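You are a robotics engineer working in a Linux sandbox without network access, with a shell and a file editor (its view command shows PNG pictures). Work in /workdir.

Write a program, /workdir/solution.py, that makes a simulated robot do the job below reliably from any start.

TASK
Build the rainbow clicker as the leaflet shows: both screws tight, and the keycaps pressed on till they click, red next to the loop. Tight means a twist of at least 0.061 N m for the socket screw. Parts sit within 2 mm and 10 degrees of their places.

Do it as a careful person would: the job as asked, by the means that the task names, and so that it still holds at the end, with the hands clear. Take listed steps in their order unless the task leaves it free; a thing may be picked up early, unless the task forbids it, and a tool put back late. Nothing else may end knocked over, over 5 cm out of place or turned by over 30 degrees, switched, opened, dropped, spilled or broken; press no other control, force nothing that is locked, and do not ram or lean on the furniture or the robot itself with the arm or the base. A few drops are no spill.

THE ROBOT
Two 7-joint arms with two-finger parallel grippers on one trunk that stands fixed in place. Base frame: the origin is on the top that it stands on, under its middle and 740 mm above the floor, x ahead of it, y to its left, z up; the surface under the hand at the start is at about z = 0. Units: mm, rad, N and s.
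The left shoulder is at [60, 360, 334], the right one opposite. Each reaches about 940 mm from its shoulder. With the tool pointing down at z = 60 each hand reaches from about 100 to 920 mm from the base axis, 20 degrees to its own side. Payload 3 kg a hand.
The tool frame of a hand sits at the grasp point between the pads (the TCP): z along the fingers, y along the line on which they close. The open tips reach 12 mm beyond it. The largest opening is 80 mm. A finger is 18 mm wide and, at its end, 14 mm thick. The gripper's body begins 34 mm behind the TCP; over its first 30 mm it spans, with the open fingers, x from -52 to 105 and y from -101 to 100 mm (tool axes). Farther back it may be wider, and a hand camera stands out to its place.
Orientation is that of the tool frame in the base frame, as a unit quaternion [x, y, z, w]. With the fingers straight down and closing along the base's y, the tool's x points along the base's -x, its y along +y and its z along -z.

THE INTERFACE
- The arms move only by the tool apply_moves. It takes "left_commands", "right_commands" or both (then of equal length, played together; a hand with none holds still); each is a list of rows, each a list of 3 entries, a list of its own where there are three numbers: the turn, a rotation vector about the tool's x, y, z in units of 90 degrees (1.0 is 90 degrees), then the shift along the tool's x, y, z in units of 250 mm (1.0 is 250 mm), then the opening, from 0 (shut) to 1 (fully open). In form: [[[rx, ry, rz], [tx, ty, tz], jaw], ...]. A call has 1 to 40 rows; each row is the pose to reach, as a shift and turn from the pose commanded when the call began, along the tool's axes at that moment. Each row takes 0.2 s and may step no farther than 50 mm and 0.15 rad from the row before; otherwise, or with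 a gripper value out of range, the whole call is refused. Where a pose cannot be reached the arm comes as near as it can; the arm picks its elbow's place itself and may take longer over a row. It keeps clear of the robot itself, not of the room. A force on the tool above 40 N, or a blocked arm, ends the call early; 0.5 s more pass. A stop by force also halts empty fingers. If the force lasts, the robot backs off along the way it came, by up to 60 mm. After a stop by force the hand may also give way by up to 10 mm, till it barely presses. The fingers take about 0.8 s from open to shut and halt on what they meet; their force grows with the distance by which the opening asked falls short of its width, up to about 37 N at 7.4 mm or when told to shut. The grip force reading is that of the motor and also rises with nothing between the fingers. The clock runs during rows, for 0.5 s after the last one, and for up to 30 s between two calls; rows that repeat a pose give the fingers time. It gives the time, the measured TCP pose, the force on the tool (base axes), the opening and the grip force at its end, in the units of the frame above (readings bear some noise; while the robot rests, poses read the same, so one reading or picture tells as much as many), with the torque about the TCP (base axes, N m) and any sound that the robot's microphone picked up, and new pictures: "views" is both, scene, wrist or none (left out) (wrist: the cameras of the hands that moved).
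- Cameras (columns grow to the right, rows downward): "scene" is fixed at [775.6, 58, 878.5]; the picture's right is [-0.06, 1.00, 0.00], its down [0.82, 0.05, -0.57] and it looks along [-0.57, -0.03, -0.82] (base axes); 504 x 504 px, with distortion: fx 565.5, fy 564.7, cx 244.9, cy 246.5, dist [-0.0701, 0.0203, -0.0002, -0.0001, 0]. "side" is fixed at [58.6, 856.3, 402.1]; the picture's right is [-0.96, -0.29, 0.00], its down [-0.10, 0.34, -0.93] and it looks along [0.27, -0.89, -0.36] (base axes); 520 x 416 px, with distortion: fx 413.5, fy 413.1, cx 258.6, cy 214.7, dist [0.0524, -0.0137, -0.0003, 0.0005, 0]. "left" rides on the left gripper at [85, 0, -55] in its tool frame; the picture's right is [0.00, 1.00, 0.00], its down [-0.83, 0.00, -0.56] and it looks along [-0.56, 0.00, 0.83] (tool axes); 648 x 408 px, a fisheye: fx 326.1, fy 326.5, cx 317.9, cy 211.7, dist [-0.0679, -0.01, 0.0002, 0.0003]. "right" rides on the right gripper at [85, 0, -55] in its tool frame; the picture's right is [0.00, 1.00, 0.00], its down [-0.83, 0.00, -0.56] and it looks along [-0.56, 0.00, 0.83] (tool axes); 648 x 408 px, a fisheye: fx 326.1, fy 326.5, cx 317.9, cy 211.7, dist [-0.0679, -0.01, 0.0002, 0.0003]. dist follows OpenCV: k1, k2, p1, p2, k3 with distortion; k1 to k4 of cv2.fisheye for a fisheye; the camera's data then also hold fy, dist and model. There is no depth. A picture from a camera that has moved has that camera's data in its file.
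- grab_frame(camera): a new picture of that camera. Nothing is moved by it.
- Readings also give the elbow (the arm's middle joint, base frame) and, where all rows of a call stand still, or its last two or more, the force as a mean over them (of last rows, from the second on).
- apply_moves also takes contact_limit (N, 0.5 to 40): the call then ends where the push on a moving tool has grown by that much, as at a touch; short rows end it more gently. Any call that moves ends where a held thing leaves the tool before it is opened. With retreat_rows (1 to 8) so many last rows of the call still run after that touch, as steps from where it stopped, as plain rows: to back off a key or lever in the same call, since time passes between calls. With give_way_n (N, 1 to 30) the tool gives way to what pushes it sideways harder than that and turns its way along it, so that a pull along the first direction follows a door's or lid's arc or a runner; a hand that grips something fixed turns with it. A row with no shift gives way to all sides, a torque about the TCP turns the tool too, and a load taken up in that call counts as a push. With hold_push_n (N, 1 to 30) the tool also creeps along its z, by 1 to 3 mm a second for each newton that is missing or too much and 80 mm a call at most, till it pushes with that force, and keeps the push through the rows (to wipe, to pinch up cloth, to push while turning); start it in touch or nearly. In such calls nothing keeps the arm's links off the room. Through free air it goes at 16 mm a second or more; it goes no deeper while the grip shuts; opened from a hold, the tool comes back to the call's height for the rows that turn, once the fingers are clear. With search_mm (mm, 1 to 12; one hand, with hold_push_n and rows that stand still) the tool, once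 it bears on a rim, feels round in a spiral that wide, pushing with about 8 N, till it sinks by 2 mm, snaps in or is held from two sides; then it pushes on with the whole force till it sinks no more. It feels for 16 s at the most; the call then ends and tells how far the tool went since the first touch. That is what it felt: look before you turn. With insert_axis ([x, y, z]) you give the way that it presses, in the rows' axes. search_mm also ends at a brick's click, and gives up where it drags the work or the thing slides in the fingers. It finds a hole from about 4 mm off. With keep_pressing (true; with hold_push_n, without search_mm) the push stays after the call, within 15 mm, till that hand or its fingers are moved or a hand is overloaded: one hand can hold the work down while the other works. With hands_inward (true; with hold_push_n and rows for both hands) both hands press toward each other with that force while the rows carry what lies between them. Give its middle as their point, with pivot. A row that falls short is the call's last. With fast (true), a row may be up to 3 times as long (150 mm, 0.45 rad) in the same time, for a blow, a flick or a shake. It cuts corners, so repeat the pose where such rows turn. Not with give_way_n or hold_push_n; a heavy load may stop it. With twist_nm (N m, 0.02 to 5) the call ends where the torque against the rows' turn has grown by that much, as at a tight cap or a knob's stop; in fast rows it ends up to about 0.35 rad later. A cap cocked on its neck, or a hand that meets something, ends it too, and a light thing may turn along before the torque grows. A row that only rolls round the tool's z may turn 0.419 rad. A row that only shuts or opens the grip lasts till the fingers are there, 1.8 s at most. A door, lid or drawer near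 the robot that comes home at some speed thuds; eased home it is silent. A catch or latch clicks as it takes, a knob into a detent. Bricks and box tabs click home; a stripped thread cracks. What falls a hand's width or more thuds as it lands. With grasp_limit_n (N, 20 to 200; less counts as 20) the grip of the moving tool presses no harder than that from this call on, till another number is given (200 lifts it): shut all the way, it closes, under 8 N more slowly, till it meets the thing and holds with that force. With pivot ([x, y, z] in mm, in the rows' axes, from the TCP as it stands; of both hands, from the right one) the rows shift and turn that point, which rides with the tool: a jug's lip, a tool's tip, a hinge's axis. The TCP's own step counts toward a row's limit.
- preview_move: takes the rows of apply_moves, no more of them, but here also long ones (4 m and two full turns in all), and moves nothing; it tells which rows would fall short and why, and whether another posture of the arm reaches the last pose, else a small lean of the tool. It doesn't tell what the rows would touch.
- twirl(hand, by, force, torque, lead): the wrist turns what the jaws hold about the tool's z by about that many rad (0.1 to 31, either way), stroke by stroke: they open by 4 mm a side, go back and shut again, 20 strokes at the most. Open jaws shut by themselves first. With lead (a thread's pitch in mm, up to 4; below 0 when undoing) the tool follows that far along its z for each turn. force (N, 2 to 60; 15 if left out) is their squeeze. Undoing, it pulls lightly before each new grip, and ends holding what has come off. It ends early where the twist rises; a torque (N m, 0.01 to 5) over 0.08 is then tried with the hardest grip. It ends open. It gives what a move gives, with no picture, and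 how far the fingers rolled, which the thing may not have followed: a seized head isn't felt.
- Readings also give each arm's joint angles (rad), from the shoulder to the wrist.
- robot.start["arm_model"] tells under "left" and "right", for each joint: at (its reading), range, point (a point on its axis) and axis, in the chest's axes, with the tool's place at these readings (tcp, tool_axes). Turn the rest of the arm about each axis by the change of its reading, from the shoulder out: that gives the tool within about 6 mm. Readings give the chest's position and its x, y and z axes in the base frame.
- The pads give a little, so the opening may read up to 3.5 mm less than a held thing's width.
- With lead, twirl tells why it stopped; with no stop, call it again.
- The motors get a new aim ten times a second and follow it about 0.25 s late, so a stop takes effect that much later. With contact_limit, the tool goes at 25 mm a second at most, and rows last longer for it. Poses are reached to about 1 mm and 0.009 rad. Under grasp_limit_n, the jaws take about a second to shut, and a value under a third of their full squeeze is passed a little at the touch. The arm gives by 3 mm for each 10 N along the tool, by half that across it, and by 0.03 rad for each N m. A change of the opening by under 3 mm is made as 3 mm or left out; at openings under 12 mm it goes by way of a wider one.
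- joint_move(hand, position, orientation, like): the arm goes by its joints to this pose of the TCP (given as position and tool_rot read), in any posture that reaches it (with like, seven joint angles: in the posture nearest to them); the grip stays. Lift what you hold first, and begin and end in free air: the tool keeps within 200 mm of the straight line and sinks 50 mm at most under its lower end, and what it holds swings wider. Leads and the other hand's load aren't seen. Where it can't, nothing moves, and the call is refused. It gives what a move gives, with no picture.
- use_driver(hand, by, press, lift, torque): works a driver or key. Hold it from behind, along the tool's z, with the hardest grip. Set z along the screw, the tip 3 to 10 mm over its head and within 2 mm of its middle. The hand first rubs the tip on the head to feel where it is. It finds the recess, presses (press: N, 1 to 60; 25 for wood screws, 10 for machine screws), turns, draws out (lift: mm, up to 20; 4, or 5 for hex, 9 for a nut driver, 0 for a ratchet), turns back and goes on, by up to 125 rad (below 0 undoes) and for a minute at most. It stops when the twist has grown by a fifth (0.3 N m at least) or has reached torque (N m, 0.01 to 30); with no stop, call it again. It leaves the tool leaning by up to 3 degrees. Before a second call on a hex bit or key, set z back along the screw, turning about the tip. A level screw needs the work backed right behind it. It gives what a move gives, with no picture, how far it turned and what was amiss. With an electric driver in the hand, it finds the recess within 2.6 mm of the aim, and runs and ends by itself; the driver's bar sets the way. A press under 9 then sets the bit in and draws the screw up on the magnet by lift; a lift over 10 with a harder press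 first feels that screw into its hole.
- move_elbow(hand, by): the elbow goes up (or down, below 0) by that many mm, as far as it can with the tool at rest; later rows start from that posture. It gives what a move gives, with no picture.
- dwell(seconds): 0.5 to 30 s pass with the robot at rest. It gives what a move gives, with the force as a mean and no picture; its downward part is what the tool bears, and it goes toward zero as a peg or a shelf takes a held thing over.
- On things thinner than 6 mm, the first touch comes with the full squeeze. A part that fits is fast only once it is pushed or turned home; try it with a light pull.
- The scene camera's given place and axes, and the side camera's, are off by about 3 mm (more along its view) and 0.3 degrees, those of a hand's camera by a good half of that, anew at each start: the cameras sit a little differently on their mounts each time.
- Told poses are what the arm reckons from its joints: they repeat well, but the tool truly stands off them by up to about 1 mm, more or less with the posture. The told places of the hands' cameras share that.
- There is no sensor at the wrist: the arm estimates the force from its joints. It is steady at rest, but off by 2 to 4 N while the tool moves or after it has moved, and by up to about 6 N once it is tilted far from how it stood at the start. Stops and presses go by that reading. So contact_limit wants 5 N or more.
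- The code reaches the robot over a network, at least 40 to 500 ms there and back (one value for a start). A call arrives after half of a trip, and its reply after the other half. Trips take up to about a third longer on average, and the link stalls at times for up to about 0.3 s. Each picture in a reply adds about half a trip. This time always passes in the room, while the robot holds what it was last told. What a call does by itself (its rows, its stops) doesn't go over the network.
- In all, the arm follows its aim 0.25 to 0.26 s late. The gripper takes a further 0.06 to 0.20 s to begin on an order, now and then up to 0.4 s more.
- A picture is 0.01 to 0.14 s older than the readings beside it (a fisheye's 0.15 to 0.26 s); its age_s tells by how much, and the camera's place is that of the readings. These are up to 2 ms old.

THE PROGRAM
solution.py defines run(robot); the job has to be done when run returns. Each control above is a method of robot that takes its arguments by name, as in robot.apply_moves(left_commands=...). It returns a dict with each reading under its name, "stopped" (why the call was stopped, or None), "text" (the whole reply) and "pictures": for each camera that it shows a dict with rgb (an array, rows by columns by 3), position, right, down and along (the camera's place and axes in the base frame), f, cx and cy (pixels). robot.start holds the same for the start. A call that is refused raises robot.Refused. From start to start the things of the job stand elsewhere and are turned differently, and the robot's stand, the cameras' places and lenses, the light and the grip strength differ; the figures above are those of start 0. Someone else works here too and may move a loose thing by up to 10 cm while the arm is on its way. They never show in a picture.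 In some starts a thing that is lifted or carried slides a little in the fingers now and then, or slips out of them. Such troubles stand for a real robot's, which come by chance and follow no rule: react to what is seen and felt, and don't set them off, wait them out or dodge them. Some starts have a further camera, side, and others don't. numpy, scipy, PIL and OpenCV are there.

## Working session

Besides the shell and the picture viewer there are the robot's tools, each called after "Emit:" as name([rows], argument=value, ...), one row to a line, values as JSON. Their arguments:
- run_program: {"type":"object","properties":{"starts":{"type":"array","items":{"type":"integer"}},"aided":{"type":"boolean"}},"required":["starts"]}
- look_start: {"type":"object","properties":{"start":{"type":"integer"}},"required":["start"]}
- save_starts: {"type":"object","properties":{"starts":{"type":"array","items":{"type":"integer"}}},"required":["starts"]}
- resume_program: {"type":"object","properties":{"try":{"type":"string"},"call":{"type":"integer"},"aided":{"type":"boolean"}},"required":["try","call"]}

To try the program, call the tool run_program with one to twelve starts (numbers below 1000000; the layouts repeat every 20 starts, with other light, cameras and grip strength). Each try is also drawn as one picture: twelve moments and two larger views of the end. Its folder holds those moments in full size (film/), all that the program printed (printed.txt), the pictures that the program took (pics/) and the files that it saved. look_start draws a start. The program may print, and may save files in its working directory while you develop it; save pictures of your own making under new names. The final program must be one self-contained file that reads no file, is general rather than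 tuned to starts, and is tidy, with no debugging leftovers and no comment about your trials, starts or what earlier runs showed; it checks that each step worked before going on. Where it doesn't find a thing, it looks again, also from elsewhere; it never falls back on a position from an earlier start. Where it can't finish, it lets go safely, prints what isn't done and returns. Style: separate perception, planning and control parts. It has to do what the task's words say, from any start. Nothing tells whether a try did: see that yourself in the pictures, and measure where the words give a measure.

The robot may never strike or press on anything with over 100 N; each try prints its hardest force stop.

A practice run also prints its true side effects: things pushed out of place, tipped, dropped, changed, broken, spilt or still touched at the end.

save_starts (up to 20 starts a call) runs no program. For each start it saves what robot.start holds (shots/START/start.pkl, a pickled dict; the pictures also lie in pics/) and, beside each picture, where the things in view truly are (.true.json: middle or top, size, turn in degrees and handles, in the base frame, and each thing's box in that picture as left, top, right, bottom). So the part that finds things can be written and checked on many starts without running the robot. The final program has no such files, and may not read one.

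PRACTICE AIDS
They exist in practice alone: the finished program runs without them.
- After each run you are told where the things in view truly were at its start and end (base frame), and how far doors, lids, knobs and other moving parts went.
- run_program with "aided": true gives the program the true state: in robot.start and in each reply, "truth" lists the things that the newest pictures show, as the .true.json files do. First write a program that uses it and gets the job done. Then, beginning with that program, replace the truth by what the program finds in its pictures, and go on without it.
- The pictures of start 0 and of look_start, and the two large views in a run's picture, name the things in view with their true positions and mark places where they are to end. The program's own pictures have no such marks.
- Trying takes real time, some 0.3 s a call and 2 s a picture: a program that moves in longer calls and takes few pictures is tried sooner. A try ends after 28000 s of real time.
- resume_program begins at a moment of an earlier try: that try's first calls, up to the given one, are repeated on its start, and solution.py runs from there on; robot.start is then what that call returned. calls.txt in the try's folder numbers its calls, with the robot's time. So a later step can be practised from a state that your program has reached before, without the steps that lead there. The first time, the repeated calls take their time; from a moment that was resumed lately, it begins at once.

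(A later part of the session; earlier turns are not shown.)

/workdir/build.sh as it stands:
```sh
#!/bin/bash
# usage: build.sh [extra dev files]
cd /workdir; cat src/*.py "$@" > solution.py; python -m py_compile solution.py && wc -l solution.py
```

```bash
cd /workdir && ./build.sh && awk 'length>120' src/*.py | head; python -c "import solution" && wc -l solution.py && diff /tmp/solution_067.py solution.py; rm -rf /tmp/src_068 && cp -r src /tmp/src_068 && cp solution.py /tmp/solution_068.py
```

```text
3042 solution.py
3042 solution.py
612,614c612,618
< def white_balance(views, kit):
<     """The gains that make the mat grey in these views."""
<     points = kit(lattice(np.arange(-250, 251, 20), [-40, 35, 50, 160], [0]))
---
> # Places without a colour of their own: on the mat and, less truly so, on the fronts of the arms' bases.
> MAT_POINTS = lattice(np.arange(-250, 251, 20), [-40, 35, 50, 160], [0])
> BASE_FRONTS = lattice([125], [-374, -354, -334, 334, 354, 374], np.arange(40, 121, 10))
> 
> 
> def white_balance(views, points):
>     """The gains that make some places grey in these views."""
645c649
<     """Boxes round the cloths beside the mat, and round the boards that they lie on."""
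---
>     """Boxes round the cloths beside the mat and their boards. One that is not folded on a board is heaped up high."""
664a669,670
>             else:
>                 boxes.append(Box(frame, -0.7 * half, 0.7 * half + UP * 112, 3))
2237c2243
<         self.first_views, self.dead_ends, self.surveys = [], [], 0
---
>         self.first_views, self.dead_ends, self.near_misses, self.surveys = [], [], [], 0
2283a2290,2297
>     def balance(self, views, points):
>         """Takes each camera's colour cast, as some grey places show it, out of these views and all later ones."""
>         for hand, arm in self.arms.items():
>             own = [view for view in views if view.hand == hand]
>             arm.gains = arm.gains * white_balance(own, points)
>             for view in own:
>                 arm.corrected(view)
> 
2289,2292c2303,2304
<             own = [view for view in views if view.hand == hand]
<             arm.mount, arm.gains = mounts[hand], arm.gains * white_balance(own, kit)
<             for view in own:
<                 arm.corrected(view)
---
>             arm.mount = mounts[hand]
>         self.balance(views, kit(MAT_POINTS))
2313a2326,2327
>         if spot_plate(views, 18) is None:
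>             self.balance(views, BASE_FRONTS)
2351c2365
<         """Sightings to follow up in turn, each time with less caution: those noted, then those of fresh surveys."""
---
>         """Sightings to follow up, with less and less caution: those noted, then near misses and fresh surveys."""
2353a2368,2369
>             if again := [(place, 1.2) for other, place in self.near_misses if other is kind]:
>                 yield again, caution
2393a2410
>             self.near_misses = [miss for miss in self.near_misses if norm(miss[1] - part.place) > 20]
2395a2413,2414
>         if kind.convincing < score <= enough:
>             self.near_misses.append((kind, pose(kind.middle)))
2400c2419
<         self.note(kind, [(at, 0.8 * backing) for at, backing in seen if backing > 0.35])
---
>         self.note(kind, [(at, min(0.8, 1.7 * part.backing) * backing) for at, backing in seen if backing > 0.35])
```

Emit:
run_program(starts=[354,355,356,357,358,359,360,361,367,370,372,378])

```text
start 354: the program ran to its end; ended at 1787 s after 1003 calls; force stops 0; side effects: none; picture: runs/068_start354/film.png
truly, at the start (base frame, mm): key switch middle [123.0, 144.0, 2.0], turned -127.0 degrees; key switch middle [181.0, 210.0, 10.0], turned 112.0 degrees; key switch middle [174.0, 260.0, 10.0], turned -117.0 degrees; key switch middle [382.0, 139.0, 10.0], turned 177.0 degrees; key switch middle [428.0, 190.0, 2.0], turned 170.0 degrees; key switch middle [160.0, 159.0, 2.0], turned -3.0 degrees; top plate middle [329.0, 32.0, 13.0], turned -87.0 degrees; keycap middle [314.0, -169.0, 7.0], turned -77.0 degrees; keycap middle [258.0, -246.0, 6.0], turned -32.0 degrees; keycap middle [312.0, -124.0, 7.0], turned -84.0 degrees; keycap middle [175.0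, -124.0, 3.0], turned -161.0 degrees; keycap middle [316.0, -214.0, 7.0], turned -70.0 degrees; keycap middle [259.0, -172.0, 7.0], turned -98.0 degrees; socket screw middle [329.0, 206.0, 4.0], turned -61.0 degrees; socket screw middle [433.0, 130.0, -4.0], turned -178.0 degrees; hex screwdriver middle [385.0, -201.0, 53.0], turned -87.0 degrees
truly, at the end (base frame, mm): key switch middle [241.0, 14.0, 21.0], turned -177.0 degrees; key switch middle [242.0, -12.0, 21.0], turned 93.0 degrees; key switch middle [243.0, -38.0, 21.0], turned -87.0 degrees; key switch middle [238.0, 66.0, 21.0], turned 93.0 degrees; key switch middle [239.0, 40.0, 21.0], turned 93.0 degrees; key switch middle [237.0, 92.0, 21.0], turned -87.0 degrees; top plate middle [240.0, 27.0, 21.0], turned -88.0 degrees; keycap middle [237.0, 92.0, 34.0], turned -88.0 degrees; keycap middle [238.0, 66.0, 34.0], turned -87.0 degrees; keycap middle [239.0, 40.0, 34.0], turned -177.0 degrees; keycap middle [241.0, 14.0, 34.0], turned -87.0 degrees; keycap middle [242.0, -12.0, 34.0], turned 2.0 degrees; keycap middle [243.0, -38.0, 34.0], turned -177.0 degrees; socket screw middle [235.0, 121.0, 20.0], turned -91.0 degrees; socket screw middle [244.0, -67.0, 20.0], turned -52.0 degrees; yellow t-shirt middle [406.0, 473.0, 26.0], its own corners (two of the hem, then the upper outer ends) [[416.0, 408.0, -6.0], [409.0, 456.0, -6.0], [504.0, 512.0, -6.0], [336.0, 415.0, -6.0]], the middle of its top edge [415.0, 552.0, -6.0], 19% lying open
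The clicker is built.

start 355: the program ran to its end; ended at 1552 s after 963 calls; force stops 0; side effects: none; picture: runs/068_start355/film.png
truly, at the start (base frame, mm): key switch middle [291.0, 308.0, 5.0], turned 35.0 degrees; key switch middle [222.0, 155.0, 13.0], turned -122.0 degrees; key switch middle [129.0, 213.0, 5.0], turned -174.0 degrees; key switch middle [319.0, 224.0, 13.0], turned 130.0 degrees; key switch middle [431.0, 43.0, 13.0], turned -82.0 degrees; key switch middle [234.0, 212.0, 13.0], turned -67.0 degrees; top plate middle [352.0, 0.0, 16.0], turned -91.0 degrees; keycap middle [325.0, -199.0, 10.0], turned -81.0 degrees; keycap middle [233.0, -242.0, 10.0], turned 176.0 degrees; keycap middle [325.0, -154.0, 10.0], turned -88.0 degrees; keycap middle [255.0, -129.0, 10.0], turned 179.0 degrees; keycap middle [383.0, -285.0, 2.0], turned 90.0 degrees; keycap middle [206.0, -202.0, 10.0], turned 71.0 degrees; socket screw middle [377.0, 190.0, 7.0], turned -64.0 degrees; socket screw middle [462.0, 136.0, -1.0], turned 63.0 degrees; hex screwdriver middle [394.0, -235.0, 56.0], turned -91.0 degrees
truly, at the end (base frame, mm): key switch middle [262.0, -37.0, 24.0], turned 89.0 degrees; key switch middle [262.0, 14.0, 24.0], turned 179.0 degrees; key switch middle [261.0, -64.0, 24.0], turned 179.0 degrees; key switch middle [263.0, 67.0, 24.0], turned 89.0 degrees; key switch middle [262.0, -12.0, 24.0], turned 179.0 degrees; key switch middle [263.0, 41.0, 24.0], turned -1.0 degrees; top plate middle [262.0, 1.0, 24.0], turned -91.0 degrees; keycap middle [263.0, 67.0, 37.0], turned -91.0 degrees; keycap middle [263.0, 41.0, 37.0], turned 89.0 degrees; keycap middle [262.0, 14.0, 37.0], turned 179.0 degrees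; keycap middle [262.0, -12.0, 37.0], turned 179.0 degrees; keycap middle [262.0, -37.0, 37.0], turned 179.0 degrees; keycap middle [261.0, -64.0, 37.0], turned -1.0 degrees; socket screw middle [263.0, 96.0, 24.0], turned -131.0 degrees; socket screw middle [261.0, -92.0, 24.0], turned 165.0 degrees; folded yellow t-shirt middle [464.0, -442.0, 35.0], turned -89.0 degrees
The clicker is built.

start 356: the program ran to its end; ended at 1640 s after 964 calls; force stops 0; side effects: none; picture: runs/068_start356/film.png
truly, at the start (base frame, mm): key switch middle [224.0, 315.0, 12.0], turned -134.0 degrees; key switch middle [308.0, 365.0, 4.0], turned 163.0 degrees; key switch middle [169.0, 320.0, 1.0], turned -23.0 degrees; key switch middle [424.0, 27.0, 12.0], turned -125.0 degrees; key switch middle [485.0, 145.0, 4.0], turned -25.0 degrees; key switch middle [296.0, 194.0, 12.0], turned 135.0 degrees; top plate middle [346.0, 48.0, 15.0], turned -89.0 degrees; keycap middle [323.0, -153.0, 9.0], turned -79.0 degrees; keycap middle [230.0, -209.0, 9.0], turned 171.0 degrees; keycap middle [322.0, -108.0, 9.0], turned -86.0 degrees; keycap middle [203.0, -138.0, 9.0], turned -165.0 degrees; keycap middle [334.0, -193.0, 9.0], turned -153.0 degrees; keycap middle [268.0, -153.0, 9.0], turned -100.0 degrees; socket screw middle [381.0, 271.0, 6.0], turned -59.0 degrees; socket screw middle [357.0, 226.0, 6.0], turned -106.0 degrees; hex screwdriver middle [393.0, -187.0, 55.0], turned -89.0 degrees
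truly, at the end (base frame, mm): key switch middle [258.0, 112.0, 23.0], turned -180.0 degrees; key switch middle [259.0, 35.0, 23.0], turned -180.0 degrees; key switch middle [259.0, 8.0, 23.0], turned -89.0 degrees; key switch middle [258.0, 87.0, 23.0], turned -90.0 degrees; key switch middle [259.0, -17.0, 23.0], turned -90.0 degrees; key switch middle [259.0, 60.0, 23.0], turned -180.0 degrees; top plate middle [259.0, 47.0, 23.0], turned -90.0 degrees; keycap middle [258.0, 112.0, 36.0], turned -90.0 degrees; keycap middle [258.0, 87.0, 36.0], turned -180.0 degrees; keycap middle [259.0, 60.0, 36.0], turned -180.0 degrees; keycap middle [259.0, 35.0, 36.0], turned -179.0 degrees; keycap middle [259.0, 8.0, 36.0], turned -179.0 degrees; keycap middle [259.0, -17.0, 36.0], turned 180.0 degrees; socket screw middle [260.0, -47.0, 23.0], turned -177.0 degrees; socket screw middle [258.0, 141.0, 23.0], turned -117.0 degrees; yellow t-shirt middle [440.0, 486.0, 28.0], its own corners (two of the hem, then the upper outer ends) [[447.0, 420.0, -4.0], [442.0, 469.0, -4.0], [539.0, 521.0, -4.0], [367.0, 431.0, -4.0]], the middle of its top edge [452.0, 564.0, -3.0], 19% lying open
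The clicker is built.

start 357: the program ran to its end; ended at 1751 s after 1038 calls; force stops 1, the hardest at 43 N; side effects: none; picture: runs/068_start357/film.png
truly, at the start (base frame, mm): key switch middle [170.0, 222.0, 2.0], turned 9.0 degrees; key switch middle [184.0, 317.0, 2.0], turned -25.0 degrees; key switch middle [284.0, 243.0, 10.0], turned -101.0 degrees; key switch middle [438.0, 154.0, 2.0], turned 37.0 degrees; key switch middle [419.0, 277.0, 10.0], turned 32.0 degrees; key switch middle [289.0, 354.0, 2.0], turned 92.0 degrees; top plate middle [341.0, 43.0, 12.0], turned -87.0 degrees; keycap middle [325.0, -158.0, 7.0], turned -77.0 degrees; keycap middle [139.0, -85.0, -1.0], turned 86.0 degrees; keycap middle [323.0, -113.0, 7.0], turned -84.0 degrees; keycap middle [155.0, -136.0, -1.0], turned -109.0 degrees; keycap middle [327.0, -203.0, 7.0], turned -70.0 degrees; keycap middle [270.0, -160.0, 7.0], turned -98.0 degrees; socket screw middle [413.0, 240.0, 3.0], turned -176.0 degrees; socket screw middle [346.0, 170.0, 3.0], turned -46.0 degrees; hex screwdriver middle [396.0, -189.0, 53.0], turned -87.0 degrees
truly, at the end (base frame, mm): key switch middle [249.0, 27.0, 21.0], turned 2.0 degrees; key switch middle [251.0, -25.0, 21.0], turned -177.0 degrees; key switch middle [246.0, 105.0, 21.0], turned -178.0 degrees; key switch middle [250.0, 1.0, 21.0], turned 2.0 degrees; key switch middle [247.0, 79.0, 21.0], turned 92.0 degrees; key switch middle [248.0, 53.0, 21.0], turned 92.0 degrees; top plate middle [249.0, 40.0, 20.0], turned -88.0 degrees; keycap middle [246.0, 105.0, 33.0], turned -88.0 degrees; keycap middle [247.0, 79.0, 33.0], turned 92.0 degrees; keycap middle [248.0, 53.0, 33.0],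 turned 2.0 degrees; keycap middle [249.0, 27.0, 33.0], turned -88.0 degrees; keycap middle [250.0, 1.0, 33.0], turned 3.0 degrees; keycap middle [251.0, -25.0, 33.0], turned -178.0 degrees; socket screw middle [252.0, -54.0, 20.0], turned 100.0 degrees; socket screw middle [245.0, 133.0, 20.0], turned 58.0 degrees; yellow t-shirt middle [419.0, 484.0, 25.0], its own corners (two of the hem, then the upper outer ends) [[429.0, 419.0, -7.0], [422.0, 467.0, -7.0], [517.0, 523.0, -7.0], [349.0, 427.0, -7.0]], the middle of its top edge [429.0, 563.0, -6.0], 19% lying open
The clicker is built.

start 358: the program ran to its end; ended at 2074 s after 1336 calls; force stops 0; side effects: none; picture: runs/068_start358/film.png
truly, at the start (base frame, mm): key switch middle [245.0, 196.0, 4.0], turned -68.0 degrees; key switch middle [-5.0, 74.0, 4.0], turned -16.0 degrees; key switch middle [124.0, 54.0, 12.0], turned -67.0 degrees; key switch middle [342.0, 13.0, 12.0], turned 62.0 degrees; key switch middle [371.0, -189.0, 12.0], turned 135.0 degrees; key switch middle [91.0, 219.0, 4.0], turned 56.0 degrees; top plate middle [290.0, -109.0, 15.0], turned -83.0 degrees; keycap middle [288.0, -310.0, 9.0], turned -73.0 degrees; keycap middle [180.0, -358.0, 9.0], turned -57.0 degrees; keycap middle [283.0, -265.0, 9.0], turned -80.0 degrees; keycap middle [154.0, -288.0, 6.0], turned -83.0 degrees; keycap middle [294.0, -355.0, 9.0], turned -66.0 degrees; keycap middle [234.0, -317.0, 9.0], turned -94.0 degrees; socket screw middle [350.0, 95.0, 6.0], turned -59.0 degrees; socket screw middle [276.0, 47.0, 6.0], turned -163.0 degrees; clicker leaflet middle [522.0, -121.0, 127.0], turned -87.0 degrees
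truly, at the end (base frame, mm): key switch middle [220.0, -129.0, 23.0], turned 8.0 degrees; key switch middle [227.0, -181.0, 23.0], turned -82.0 degrees; key switch middle [213.0, -78.0, 23.0], turned -172.0 degrees; key switch middle [210.0, -52.0, 23.0], turned 8.0 degrees; key switch middle [217.0, -103.0, 23.0], turned -172.0 degrees; key switch middle [224.0, -155.0, 23.0], turned 8.0 degrees; top plate middle [218.0, -117.0, 23.0], turned -82.0 degrees; keycap middle [210.0, -52.0, 36.0], turned -173.0 degrees; keycap middle [213.0, -78.0, 36.0], turned 7.0 degrees; keycap middle [217.0, -103.0, 36.0], turned -173.0 degrees; keycap middle [220.0, -129.0, 36.0], turned 8.0 degrees; keycap middle [224.0, -155.0, 36.0], turned 8.0 degrees; keycap middle [227.0, -181.0, 36.0], turned 98.0 degrees; socket screw middle [231.0, -209.0, 22.0], turned -89.0 degrees; socket screw middle [206.0, -23.0, 22.0], turned -80.0 degrees; folded yellow t-shirt middle [457.0, -534.0, 34.0], turned -82.0 degrees
The clicker is built.

start 359: the program ran to its end; ended at 1689 s after 1112 calls; force stops 0; side effects: none; picture: runs/068_start359/film.png
truly, at the start (base frame, mm): key switch middle [167.0, 113.0, 2.0], turned -107.0 degrees; key switch middle [284.0, 184.0, 10.0], turned -11.0 degrees; key switch middle [232.0, 304.0, 2.0], turned -139.0 degrees; key switch middle [431.0, -46.0, 2.0], turned 166.0 degrees; key switch middle [375.0, -10.0, 10.0], turned -19.0 degrees; key switch middle [173.0, 203.0, 2.0], turned -6.0 degrees; top plate middle [326.0, 12.0, 12.0], turned -95.0 degrees; keycap middle [307.0, -186.0, 7.0], turned -119.0 degrees; keycap middle [214.0, -269.0, -1.0], turned 127.0 degrees; keycap middle [289.0, -141.0,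 7.0], turned -92.0 degrees; keycap middle [157.0, -119.0, 4.0], turned 138.0 degrees; keycap middle [285.0, -262.0, 4.0], turned 0.0 degrees; keycap middle [230.0, -181.0, 7.0], turned -106.0 degrees; socket screw middle [439.0, 230.0, 0.0], turned 24.0 degrees; socket screw middle [432.0, 72.0, -4.0], turned 150.0 degrees; clicker leaflet middle [587.0, 22.0, 125.0], turned -92.0 degrees
truly, at the end (base frame, mm): key switch middle [238.0, 33.0, 21.0], turned 175.0 degrees; key switch middle [240.0, 59.0, 21.0], turned -5.0 degrees; key switch middle [231.0, -45.0, 21.0], turned -95.0 degrees; key switch middle [233.0, -19.0, 21.0], turned 85.0 degrees; key switch middle [242.0, 85.0, 21.0], turned -95.0 degrees; key switch middle [236.0, 7.0, 21.0], turned -95.0 degrees; top plate middle [236.0, 20.0, 21.0], turned -95.0 degrees; keycap middle [242.0, 85.0, 33.0], turned 175.0 degrees; keycap middle [240.0, 59.0, 33.0], turned -95.0 degrees; keycap middle [238.0, 33.0, 33.0], turned 174.0 degrees; keycap middle [236.0, 7.0, 33.0], turned 175.0 degrees; keycap middle [233.0, -19.0, 33.0], turned 85.0 degrees; keycap middle [231.0, -45.0, 33.0], turned 175.0 degrees; socket screw middle [229.0, -74.0, 20.0], turned 114.0 degrees; socket screw middle [245.0, 114.0, 20.0], turned -118.0 degrees; folded yellow t-shirt middle [406.0, -438.0, 31.0], turned -93.0 degrees
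The clicker is built.

start 360: the program ran to its end; ended at 2188 s after 1208 calls; force stops 0; side effects: clicker switch6 on the floor; picture: runs/068_start360/film.png
truly, at the start (base frame, mm): key switch middle [167.0, 190.0, 3.0], turned 40.0 degrees; key switch middle [200.0, 234.0, 14.0], turned 102.0 degrees; key switch middle [284.0, 280.0, 14.0], turned -49.0 degrees; key switch middle [480.0, 0.0, 6.0], turned -30.0 degrees; key switch middle [438.0, 57.0, 14.0], turned -90.0 degrees; key switch middle [205.0, 395.0, 6.0], turned 9.0 degrees; top plate middle [362.0, 36.0, 16.0], turned -85.0 degrees; keycap middle [354.0, -165.0, 11.0], turned -75.0 degrees; keycap middle [164.0, -239.0, 3.0], turned 135.0 degrees; keycap middle [382.0, -122.0, 11.0], turned 134.0 degrees; keycap middle [310.0, -105.0, 11.0], turned 29.0 degrees; keycap middle [358.0, -210.0, 11.0], turned -68.0 degrees; keycap middle [224.0, -198.0, 8.0], turned -34.0 degrees; socket screw middle [378.0, 210.0, 8.0], turned -95.0 degrees; socket screw middle [403.0, 140.0, 8.0], turned -94.0 degrees; hex screwdriver middle [427.0, -194.0, 57.0], turned -85.0 degrees
truly, at the end (base frame, mm): key switch middle [276.0, -11.0, 25.0], turned -175.0 degrees; key switch middle [274.0, 15.0, 25.0], turned 95.0 degrees; key switch middle [267.0, 92.0, 25.0], turned -85.0 degrees; key switch middle [272.0, 41.0, 25.0], turned -86.0 degrees; key switch middle [269.0, 66.0, 25.0], turned -175.0 degrees; key switch middle [-232.0, 1341.0, -734.0], turned 69.0 degrees; top plate middle [362.0, 36.0, 16.0], turned -85.0 degrees; keycap middle [354.0, -165.0, 11.0], turned -75.0 degrees; keycap middle [164.0, -239.0, 3.0], turned 135.0 degrees; keycap middle [382.0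, -122.0, 11.0], turned 134.0 degrees; keycap middle [310.0, -105.0, 11.0], turned 29.0 degrees; keycap middle [358.0, -210.0, 11.0], turned -68.0 degrees; keycap middle [224.0, -198.0, 8.0], turned -34.0 degrees; socket screw middle [378.0, 210.0, 8.0], turned -95.0 degrees; socket screw middle [403.0, 140.0, 8.0], turned -94.0 degrees; yellow t-shirt middle [422.0, 480.0, 30.0], its own corners (two of the hem, then the upper outer ends) [[434.0, 415.0, -2.0], [425.0, 463.0, -2.0], [518.0, 522.0, -3.0], [354.0, 420.0, -3.0]], the middle of its top edge [428.0, 559.0, -2.0], 19% lying open
Gave up: cannot find the switch. Not done: switch 6, the top plate, screw 1, screw 2, tightening screw 1, tightening screw 2, putting the screwdriver back, the red keycap, the orange keycap, the yellow keycap, the green keycap, the blue keycap, the purple keycap, checking that the screwdriver still stands.

start 361: the program ran to its end; ended at 1790 s after 1116 calls; force stops 0; side effects: none; picture: runs/068_start361/film.png
truly, at the start (base frame, mm): key switch middle [174.0, 74.0, 1.0], turned -131.0 degrees; key switch middle [125.0, 240.0, 1.0], turned -46.0 degrees; key switch middle [285.0, 281.0, -2.0], turned -85.0 degrees; key switch middle [405.0, -86.0, 9.0], turned -108.0 degrees; key switch middle [312.0, 118.0, 9.0], turned -81.0 degrees; key switch middle [240.0, 215.0, 9.0], turned 101.0 degrees; top plate middle [338.0, -17.0, 11.0], turned -93.0 degrees; keycap middle [302.0, -215.0, 6.0], turned -83.0 degrees; keycap middle [155.0, -286.0, -2.0], turned 3.0 degrees; keycap middle [305.0, -170.0, 6.0], turned -90.0 degrees; keycap middle [76.0, -53.0, -2.0], turned -117.0 degrees; keycap middle [300.0, -260.0, 6.0], turned -76.0 degrees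; keycap middle [257.0, -236.0, 6.0], turned 173.0 degrees; socket screw middle [402.0, 126.0, 3.0], turned -102.0 degrees; socket screw middle [380.0, 95.0, 3.0], turned -68.0 degrees; clicker leaflet middle [581.0, 72.0, 124.0], turned -98.0 degrees
truly, at the end (base frame, mm): key switch middle [250.0, -24.0, 20.0], turned -93.0 degrees; key switch middle [247.0, -76.0, 20.0], turned 87.0 degrees; key switch middle [249.0, -51.0, 20.0], turned 177.0 degrees; key switch middle [254.0, 53.0, 20.0], turned 177.0 degrees; key switch middle [251.0, 1.0, 20.0], turned -3.0 degrees; key switch middle [253.0, 28.0, 20.0], turned 177.0 degrees; top plate middle [251.0, -11.0, 20.0], turned -93.0 degrees; keycap middle [254.0, 53.0, 32.0], turned -93.0 degrees; keycap middle [253.0, 28.0, 32.0], turned -3.0 degrees; keycap middle [251.0, 1.0, 32.0], turned 177.0 degrees; keycap middle [250.0, -24.0, 32.0], turned 177.0 degrees; keycap middle [249.0, -51.0, 32.0], turned 177.0 degrees; keycap middle [247.0, -76.0, 32.0], turned 87.0 degrees; socket screw middle [246.0, -105.0, 19.0], turned -85.0 degrees; socket screw middle [256.0, 82.0, 19.0], turned -67.0 degrees; folded yellow t-shirt middle [431.0, -464.0, 30.0], turned -92.0 degrees
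The clicker is built.

start 367: the program ran to its end; ended at 1711 s after 1127 calls; force stops 1, the hardest at 40 N; side effects: none; picture: runs/068_start367/film.png
truly, at the start (base frame, mm): key switch middle [241.0, 243.0, 15.0], turned -72.0 degrees; key switch middle [288.0, 385.0, 7.0], turned 133.0 degrees; key switch middle [179.0, 222.0, 4.0], turned -111.0 degrees; key switch middle [461.0, 65.0, 4.0], turned -15.0 degrees; key switch middle [455.0, 25.0, 4.0], turned 46.0 degrees; key switch middle [248.0, 374.0, 7.0], turned -175.0 degrees; top plate middle [339.0, 28.0, 18.0], turned -94.0 degrees; keycap middle [290.0, -170.0, 12.0], turned -85.0 degrees; keycap middle [239.0, -241.0, 10.0], turned -9.0 degrees; keycap middle [303.0, -125.0, 12.0], turned -91.0 degrees; keycap middle [180.0, -144.0, 12.0], turned 52.0 degrees; keycap middle [284.0, -245.0, 10.0], turned -49.0 degrees; keycap middle [244.0, -166.0, 12.0], turned -105.0 degrees; socket screw middle [415.0, 251.0, 9.0], turned -149.0 degrees; socket screw middle [349.0, 209.0, 9.0], turned -92.0 degrees; hex screwdriver middle [366.0, -210.0, 58.0], turned -94.0 degrees
truly, at the end (base frame, mm): key switch middle [256.0, 99.0, 26.0], turned -5.0 degrees; key switch middle [251.0, 47.0, 26.0], turned 175.0 degrees; key switch middle [254.0, 73.0, 26.0], turned 85.0 degrees; key switch middle [249.0, 21.0, 26.0], turned 85.0 degrees; key switch middle [247.0, -5.0, 26.0], turned 85.0 degrees; key switch middle [245.0, -30.0, 26.0], turned -95.0 degrees; top plate middle [250.0, 34.0, 26.0], turned -95.0 degrees; keycap middle [256.0, 99.0, 39.0], turned 86.0 degrees; keycap middle [254.0, 73.0, 39.0], turned -95.0 degrees; keycap middle [251.0, 47.0, 39.0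], turned 175.0 degrees; keycap middle [249.0, 21.0, 39.0], turned -5.0 degrees; keycap middle [247.0, -5.0, 39.0], turned 85.0 degrees; keycap middle [245.0, -30.0, 39.0], turned 175.0 degrees; socket screw middle [243.0, -59.0, 25.0], turned -178.0 degrees; socket screw middle [258.0, 128.0, 25.0], turned -113.0 degrees; folded yellow t-shirt middle [421.0, -422.0, 37.0], turned -93.0 degrees
The clicker is built.

start 370: the program ran to its end; ended at 1903 s after 1165 calls; force stops 0; side effects: none; picture: runs/068_start370/film.png
truly, at the start (base frame, mm): key switch middle [166.0, 164.0, 6.0], turned 50.0 degrees; key switch middle [169.0, 309.0, 3.0], turned -73.0 degrees; key switch middle [196.0, 362.0, 3.0], turned -121.0 degrees; key switch middle [438.0, 31.0, 3.0], turned 154.0 degrees; key switch middle [433.0, 114.0, 3.0], turned 127.0 degrees; key switch middle [149.0, 259.0, 0.0], turned -135.0 degrees; top plate middle [336.0, 38.0, 13.0], turned -86.0 degrees; keycap middle [324.0, -164.0, 8.0], turned -76.0 degrees; keycap middle [248.0, -230.0, 8.0], turned -76.0 degrees; keycap middle [321.0, -119.0, 8.0], turned -83.0 degrees; keycap middle [222.0, -152.0, 8.0], turned -74.0 degrees; keycap middle [336.0, -238.0, 6.0], turned -160.0 degrees; keycap middle [132.0, -121.0, 0.0], turned -162.0 degrees; socket screw middle [327.0, 257.0, 5.0], turned 167.0 degrees; socket screw middle [423.0, 177.0, 0.0], turned 10.0 degrees; hex screwdriver middle [397.0, -194.0, 54.0], turned -86.0 degrees
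truly, at the end (base frame, mm): key switch middle [242.0, 98.0, 22.0], turned 94.0 degrees; key switch middle [249.0, -6.0, 22.0], turned 4.0 degrees; key switch middle [243.0, 72.0, 22.0], turned -86.0 degrees; key switch middle [245.0, 46.0, 22.0], turned -86.0 degrees; key switch middle [247.0, 20.0, 22.0], turned -86.0 degrees; key switch middle [251.0, -32.0, 22.0], turned 94.0 degrees; top plate middle [246.0, 33.0, 22.0], turned -86.0 degrees; keycap middle [242.0, 98.0, 34.0], turned -86.0 degrees; keycap middle [243.0, 72.0, 34.0], turned 4.0 degrees; keycap middle [245.0, 46.0, 34.0], turned -176.0 degrees; keycap middle [247.0, 20.0, 34.0], turned -176.0 degrees; keycap middle [249.0, -6.0, 34.0], turned 93.0 degrees; keycap middle [251.0, -32.0, 34.0], turned -176.0 degrees; socket screw middle [240.0, 127.0, 21.0], turned -90.0 degrees; socket screw middle [253.0, -61.0, 21.0], turned 100.0 degrees; yellow t-shirt middle [405.0, 480.0, 27.0], its own corners (two of the hem, then the upper outer ends) [[416.0, 416.0, -5.0], [408.0, 463.0, -5.0], [502.0, 521.0, -6.0], [336.0, 422.0, -5.0]], the middle of its top edge [412.0, 560.0, -5.0], 19% lying open
The clicker is built.

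start 372: the program ran to its end; ended at 2591 s after 1455 calls; force stops 1, the hardest at 40 N; side effects: none; picture: runs/068_start372/film.png
truly, at the start (base frame, mm): key switch middle [240.0, 358.0, 17.0], turned -2.0 degrees; key switch middle [182.0, 366.0, 17.0], turned -105.0 degrees; key switch middle [150.0, 413.0, 17.0], turned 152.0 degrees; key switch middle [405.0, 286.0, 9.0], turned 9.0 degrees; key switch middle [318.0, 16.0, 17.0], turned 34.0 degrees; key switch middle [254.0, 458.0, 9.0], turned -143.0 degrees; top plate middle [300.0, 151.0, 20.0], turned -88.0 degrees; keycap middle [282.0, -50.0, 14.0], turned -78.0 degrees; keycap middle [212.0, -110.0, 14.0], turned 163.0 degrees; keycap middle [280.0, -5.0, 14.0], turned -85.0 degrees; keycap middle [157.0, -30.0, 14.0], turned -6.0 degrees; keycap middle [292.0, -104.0, 14.0], turned -22.0 degrees; keycap middle [141.0, -113.0, 6.0], turned 33.0 degrees; socket screw middle [405.0, 337.0, 3.0], turned 148.0 degrees; socket screw middle [353.0, 243.0, 11.0], turned -41.0 degrees; yellow t-shirt middle [386.0, 591.0, 33.0], its own corners (two of the hem, then the upper outer ends) [[394.0, 526.0, 1.0], [388.0, 574.0, 1.0], [484.0, 628.0, 1.0], [314.0, 534.0, 1.0]], the middle of its top edge [396.0, 670.0, 2.0], 19% lying open
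truly, at the end (base frame, mm): key switch middle [250.0, 136.0, 28.0], turned -1.0 degrees; key switch middle [251.0, 162.0, 28.0], turned 179.0 degrees; key switch middle [249.0, 84.0, 28.0], turned -2.0 degrees; key switch middle [252.0, 213.0, 28.0], turned 89.0 degrees; key switch middle [251.0, 188.0, 28.0], turned -1.0 degrees; key switch middle [249.0, 109.0, 28.0], turned 179.0 degrees; top plate middle [250.0, 149.0, 28.0], turned -91.0 degrees; keycap middle [252.0, 213.0, 41.0], turned 178.0 degrees; keycap middle [251.0, 188.0, 41.0], turned 179.0 degrees; keycap middle [251.0, 162.0, 41.0], turned 179.0 degrees; keycap middle [250.0, 136.0, 41.0], turned -1.0 degrees; keycap middle [249.0, 109.0, 41.0], turned -91.0 degrees; keycap middle [249.0, 84.0, 41.0], turned 88.0 degrees; socket screw middle [253.0, 243.0, 28.0], turned -110.0 degrees; socket screw middle [248.0, 55.0, 28.0], turned -72.0 degrees; yellow t-shirt middle [386.0, 591.0, 33.0], its own corners (two of the hem, then the upper outer ends) [[394.0, 526.0, 1.0], [388.0, 574.0, 1.0], [484.0, 628.0, 1.0], [314.0, 534.0, 1.0]], the middle of its top edge [396.0, 670.0, 2.0], 19% lying open
The clicker is built.

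start 378: the program ran to its end; ended at 2016 s after 994 calls; force stops 1, the hardest at 45 N; side effects: none; picture: runs/068_start378/film.png
truly, at the start (base frame, mm): key switch middle [289.0, 251.0, 7.0], turned -68.0 degrees; key switch middle [39.0, 129.0, 7.0], turned -16.0 degrees; key switch middle [168.0, 110.0, 15.0], turned -67.0 degrees; key switch middle [386.0, 69.0, 15.0], turned 62.0 degrees; key switch middle [415.0, -133.0, 15.0], turned 135.0 degrees; key switch middle [135.0, 275.0, 7.0], turned 56.0 degrees; top plate middle [334.0, -53.0, 18.0], turned -83.0 degrees; keycap middle [332.0, -255.0, 12.0], turned -73.0 degrees; keycap middle [224.0, -303.0, 12.0], turned -57.0 degrees; keycap middle [327.0, -210.0, 12.0], turned -80.0 degrees; keycap middle [197.0, -233.0, 9.0], turned -83.0 degrees; keycap middle [337.0, -299.0, 12.0], turned -66.0 degrees; keycap middle [277.0, -261.0, 12.0], turned -94.0 degrees; socket screw middle [394.0, 150.0, 9.0], turned -59.0 degrees; socket screw middle [319.0, 102.0, 9.0], turned -163.0 degrees; hex screwdriver middle [406.0, -281.0, 58.0], turned -83.0 degrees
truly, at the end (base frame, mm): key switch middle [241.0, -25.0, 26.0], turned -174.0 degrees; key switch middle [246.0, -76.0, 26.0], turned 96.0 degrees; key switch middle [238.0, 1.0, 26.0], turned 6.0 degrees; key switch middle [249.0, -102.0, 26.0], turned -173.0 degrees; key switch middle [252.0, -128.0, 26.0], turned 96.0 degrees; top plate middle [245.0, -63.0, 26.0], turned -84.0 degrees; keycap middle [238.0, 1.0, 39.0], turned -84.0 degrees; keycap middle [241.0, -25.0, 39.0], turned -174.0 degrees; keycap middle [243.0, -51.0, 39.0], turned -174.0 degrees; keycap middle [246.0, -76.0, 39.0], turned 6.0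 degrees; keycap middle [249.0, -102.0, 39.0], turned -84.0 degrees; keycap middle [252.0, -128.0, 39.0], turned -174.0 degrees; socket screw middle [256.0, -157.0, 25.0], turned 99.0 degrees; socket screw middle [234.0, 30.0, 25.0], turned -125.0 degrees; folded yellow t-shirt middle [500.0, -479.0, 37.0], turned -82.0 degrees; yellow t-shirt middle [381.0, 392.0, 31.0], its own corners (two of the hem, then the upper outer ends) [[395.0, 328.0, -1.0], [385.0, 376.0, -1.0], [476.0, 437.0, -1.0], [315.0, 330.0, -1.0]], the middle of its top edge [385.0, 472.0, -1.0], 19% lying open
The clicker is built.
```

```bash
cd /workdir && ls runs/068_start360 runs/068_start360/film && ls runs/068_start360/pics | wc -l && cat dev/mont.py dev/sheet.py && for s in 357 367 372 378; do echo == $s; grep -n -i "force\|stop" runs/068_start$s/calls.txt | head -5; done; head -20 runs/068_start360/calls.txt
```

```text
runs/068_start360:
calls.txt
film
film.png
pics
printed.txt
solution.py

runs/068_start360/film:
00_0s.png
01_48s.png
02_97s.png
03_219s.png
04_337s.png
05_518s.png
06_716s.png
07_885s.png
08_1093s.png
09_1494s.png
10_1835s.png
11_2188s.png
616
import sys,pickle,numpy as np
from PIL import Image
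def load(f):
    if f.endswith('.pkl'): return Image.fromarray(pickle.load(open(f,'rb'))['pic']['rgb'])
    return Image.open(f).convert('RGB')
def mont(ims,cols,out,scale=1):
    w=max(i.size[0] for i in ims);h=max(i.size[1] for i in ims)
    W=Image.new('RGB',(w*cols,h*((len(ims)+cols-1)//cols)))
    for k,i in enumerate(ims): W.paste(i,(w*(k%cols),h*(k//cols)))
    if scale!=1: W=W.resize((int(W.size[0]*scale),int(W.size[1]*scale)),Image.BICUBIC)
    W.save(out)
if __name__=='__main__':
    cols=int(sys.argv[1]);scale=float(sys.argv[2]);crop=sys.argv[3]
    ims=[load(f) for f in sys.argv[4:]]
    if crop=='r': ims=[i.rotate(180) for i in ims]
    elif crop!='-': ims=[i.crop(tuple(map(int,crop.split(',')))) for i in ims]
    mont(ims,cols,'/workdir/pics/a.png',scale)
# usage: sheet.py dir lo hi cols scale [out]
import sys,glob,os,cv2,numpy as np
d,lo,hi,cols,sc=sys.argv[1],int(sys.argv[2]),int(sys.argv[3]),int(sys.argv[4]),float(sys.argv[5])
fs=sorted((int(os.path.basename(f).split('_')[0]),f) for f in glob.glob(d+'/pics/*.png'))
ims=[]
for n,f in fs:
    if lo<=n<=hi and n>0:
        im=cv2.resize(cv2.imread(f),None,fx=sc,fy=sc,interpolation=cv2.INTER_AREA);cv2.putText(im,str(n),(2,14),0,.5,(0,0,255));ims.append(im)
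while len(ims)%cols: ims.append(ims[0]*0)
cv2.imwrite(sys.argv[6] if len(sys.argv)>6 else 'pics/a.png',np.vstack([np.hstack(ims[i:i+cols]) for i in range(0,len(ims),cols)]))
== 357
== 367
== 372
== 378
1 3.9 s apply_moves
2 6.7 s apply_moves
3 8.6 s apply_moves
4 9.6 s apply_moves
5 11.4 s apply_moves
6 13.2 s apply_moves
7 15.8 s apply_moves
8 16.9 s apply_moves
9 19.0 s apply_moves
10 20.1 s apply_moves
11 24.2 s apply_moves
12 26.8 s apply_moves
13 28.6 s apply_moves
14 30.5 s apply_moves
15 31.5 s apply_moves
16 33.5 s apply_moves
17 34.5 s apply_moves
18 36.4 s apply_moves
19 37.5 s apply_moves
20 42.4 s preview_move
```

View /workdir/runs/068_start360/film.png

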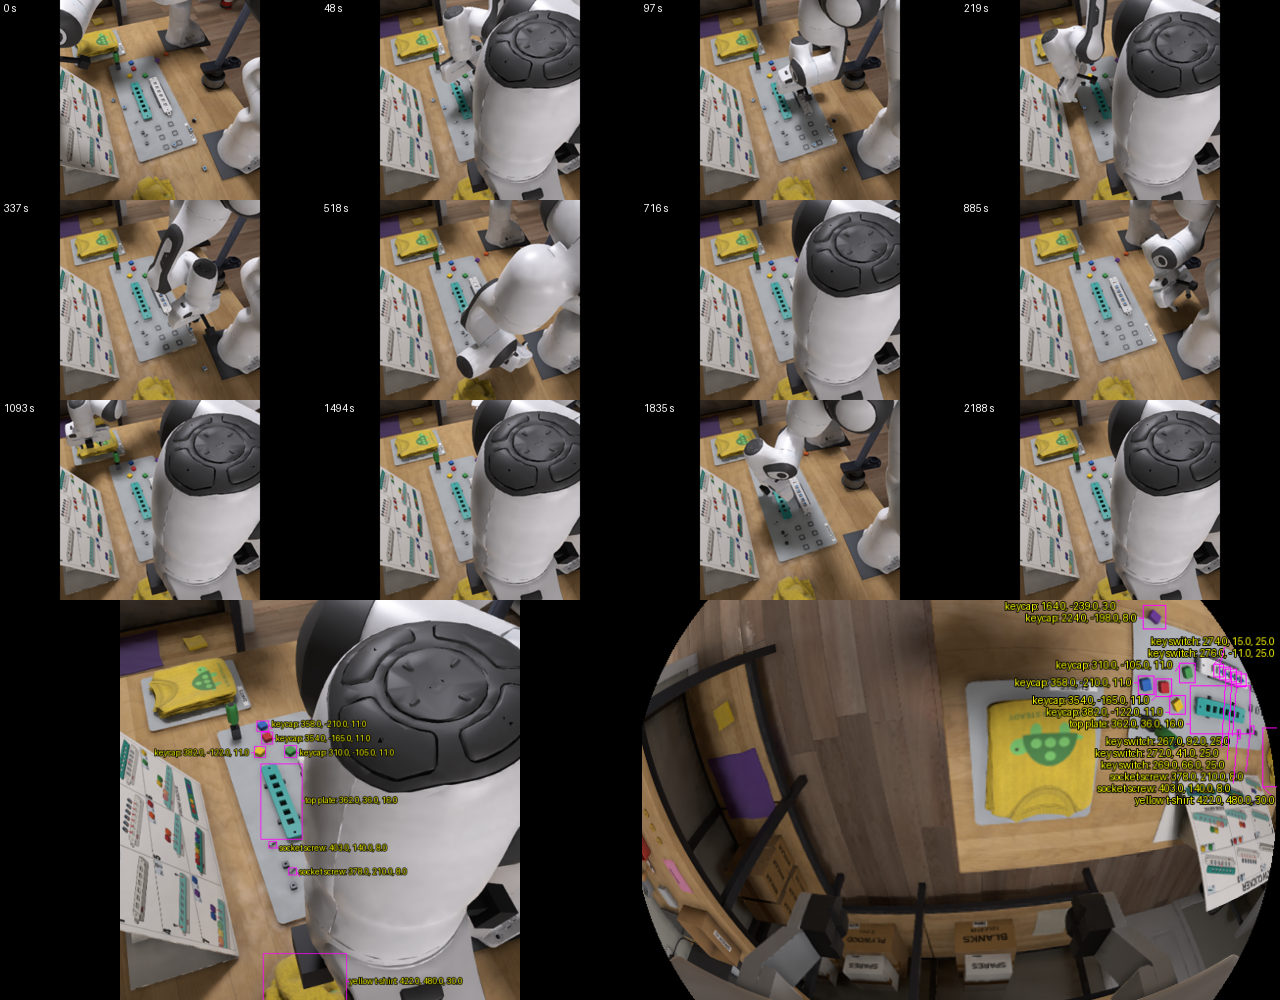

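```bash
cd /workdir && awk '$2>430 && $2<640' runs/068_start360/calls.txt | grep -v preview | awk '{printf "%s:%s:%s ", $1,$2,substr($4,1,5)}'; echo; ls runs/068_start360/pics | grep png | awk -F_ '{print $1}' | sort -n | uniq | tr '\n' ' ' | cut -c1-900; cat runs/068_start360/pics/$(ls runs/068_start360/pics | grep json | sed -n 100p)
```

```text
243:431.4:joint 244:433.5:joint 245:435.5:joint 246:437.5:joint 247:439.4:joint 249:440.9:apply 251:445.1:apply 252:446.1:apply 254:450.2:apply 255:452.0:apply 256:453.1:apply 257:455.5:move_ 259:457.3:apply 260:458.4:apply 262:462.0:apply 263:463.2:apply 265:465.9:apply 266:467.0:apply 268:471.0:apply 269:472.1:apply 271:479.1:apply 272:481.3:joint 274:485.5:apply 275:486.5:apply 277:491.1:apply 278:493.4:apply 279:494.5:apply 281:504.5:apply 282:505.6:apply 283:507.8:move_ 285:514.2:apply 286:515.3:apply 287:517.9:move_ 289:527.3:apply 290:528.4:apply 291:529.6:apply 292:532.1:apply 293:533.1:apply 294:534.2:apply 295:535.2:apply 296:536.3:apply 297:537.5:apply 298:539.0:apply 299:541.2:move_ 301:556.9:apply 302:559.3:apply 303:560.8:apply 304:562.2:apply 305:563.9:apply 306:565.1:apply 308:570.2:apply 309:573.4:apply 310:574.5:apply 312:577.9:apply 313:578.9:apply 315:581.7:apply 316:582.7:apply 317:584.0:apply 318:586.5:apply 319:587.5:apply 320:588.6:apply 321:589.8:apply 322:591.3:apply 324:597.2:apply 325:598.3:apply 326:601.2:apply 327:602.3:apply 328:603.4:apply 329:604.5:apply 330:605.5:apply 331:607.2:apply 332:608.5:apply 333:609.7:apply 334:611.4:apply 335:612.4:apply 336:614.8:move_ 338:617.5:apply 339:618.5:apply 341:621.5:apply 342:622.5:apply 344:627.6:apply 345:628.7:apply 347:631.7:apply 348:632.7:apply 350:639.4:apply 
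000 005 007 010 013 017 020 022 025 029 033 036 040 044 050 054 058 061 065 095 099 107 121 133 138 142 146 158 170 173 177 180 188 200 206 210 221 238 251 254 257 268 293 297 301 304 308 311 317 322 325 329 334 355 358 362 371 382 386 389 392 395 398 403 406 409 412 416 421 425 428 431 434 437 444 447 450 453 456 459 462 465 469 472 476 479 483 489 493 497 501 507 511 516 519 524 527 530 534 537 540 543 546 551 554 557 560 563 567 570 574 577 580 584 587 591 594 597 600 603 606 610 613 616 623 626 629 632 637 640 643 646 649 652 656 659 662 666 670 674 678 682 686 690 693 696 699 706 709 714 717 720 725 730 734 737 741 744 747 750 753 759 763 766 769 775 778 781 784 787 790 793 796 801 804 810 813 816 819 822 825 831 834 837 840 845 849 853 856 859 862 868 871 877 880 883 887 890 893 897 900 905 908 911 914 917 920 923 926 929 933 936 939 944 948 955 958 961 966 970 975 979 982 985 988 
{"position": [240.6, 298.9, 162.5], "right": [0.0003, 1.0, 0.001], "down": [0.9007, 0.0002, -0.4344], "along": [-0.4343, 0.001, -0.9007], "f": 326.1, "cx": 317.9, "cy": 211.7, "fy": 326.5, "dist": [-0.0679, -0.01, 0.0002, 0.0003], "model": "fisheye", "age_s": 0.158}
```

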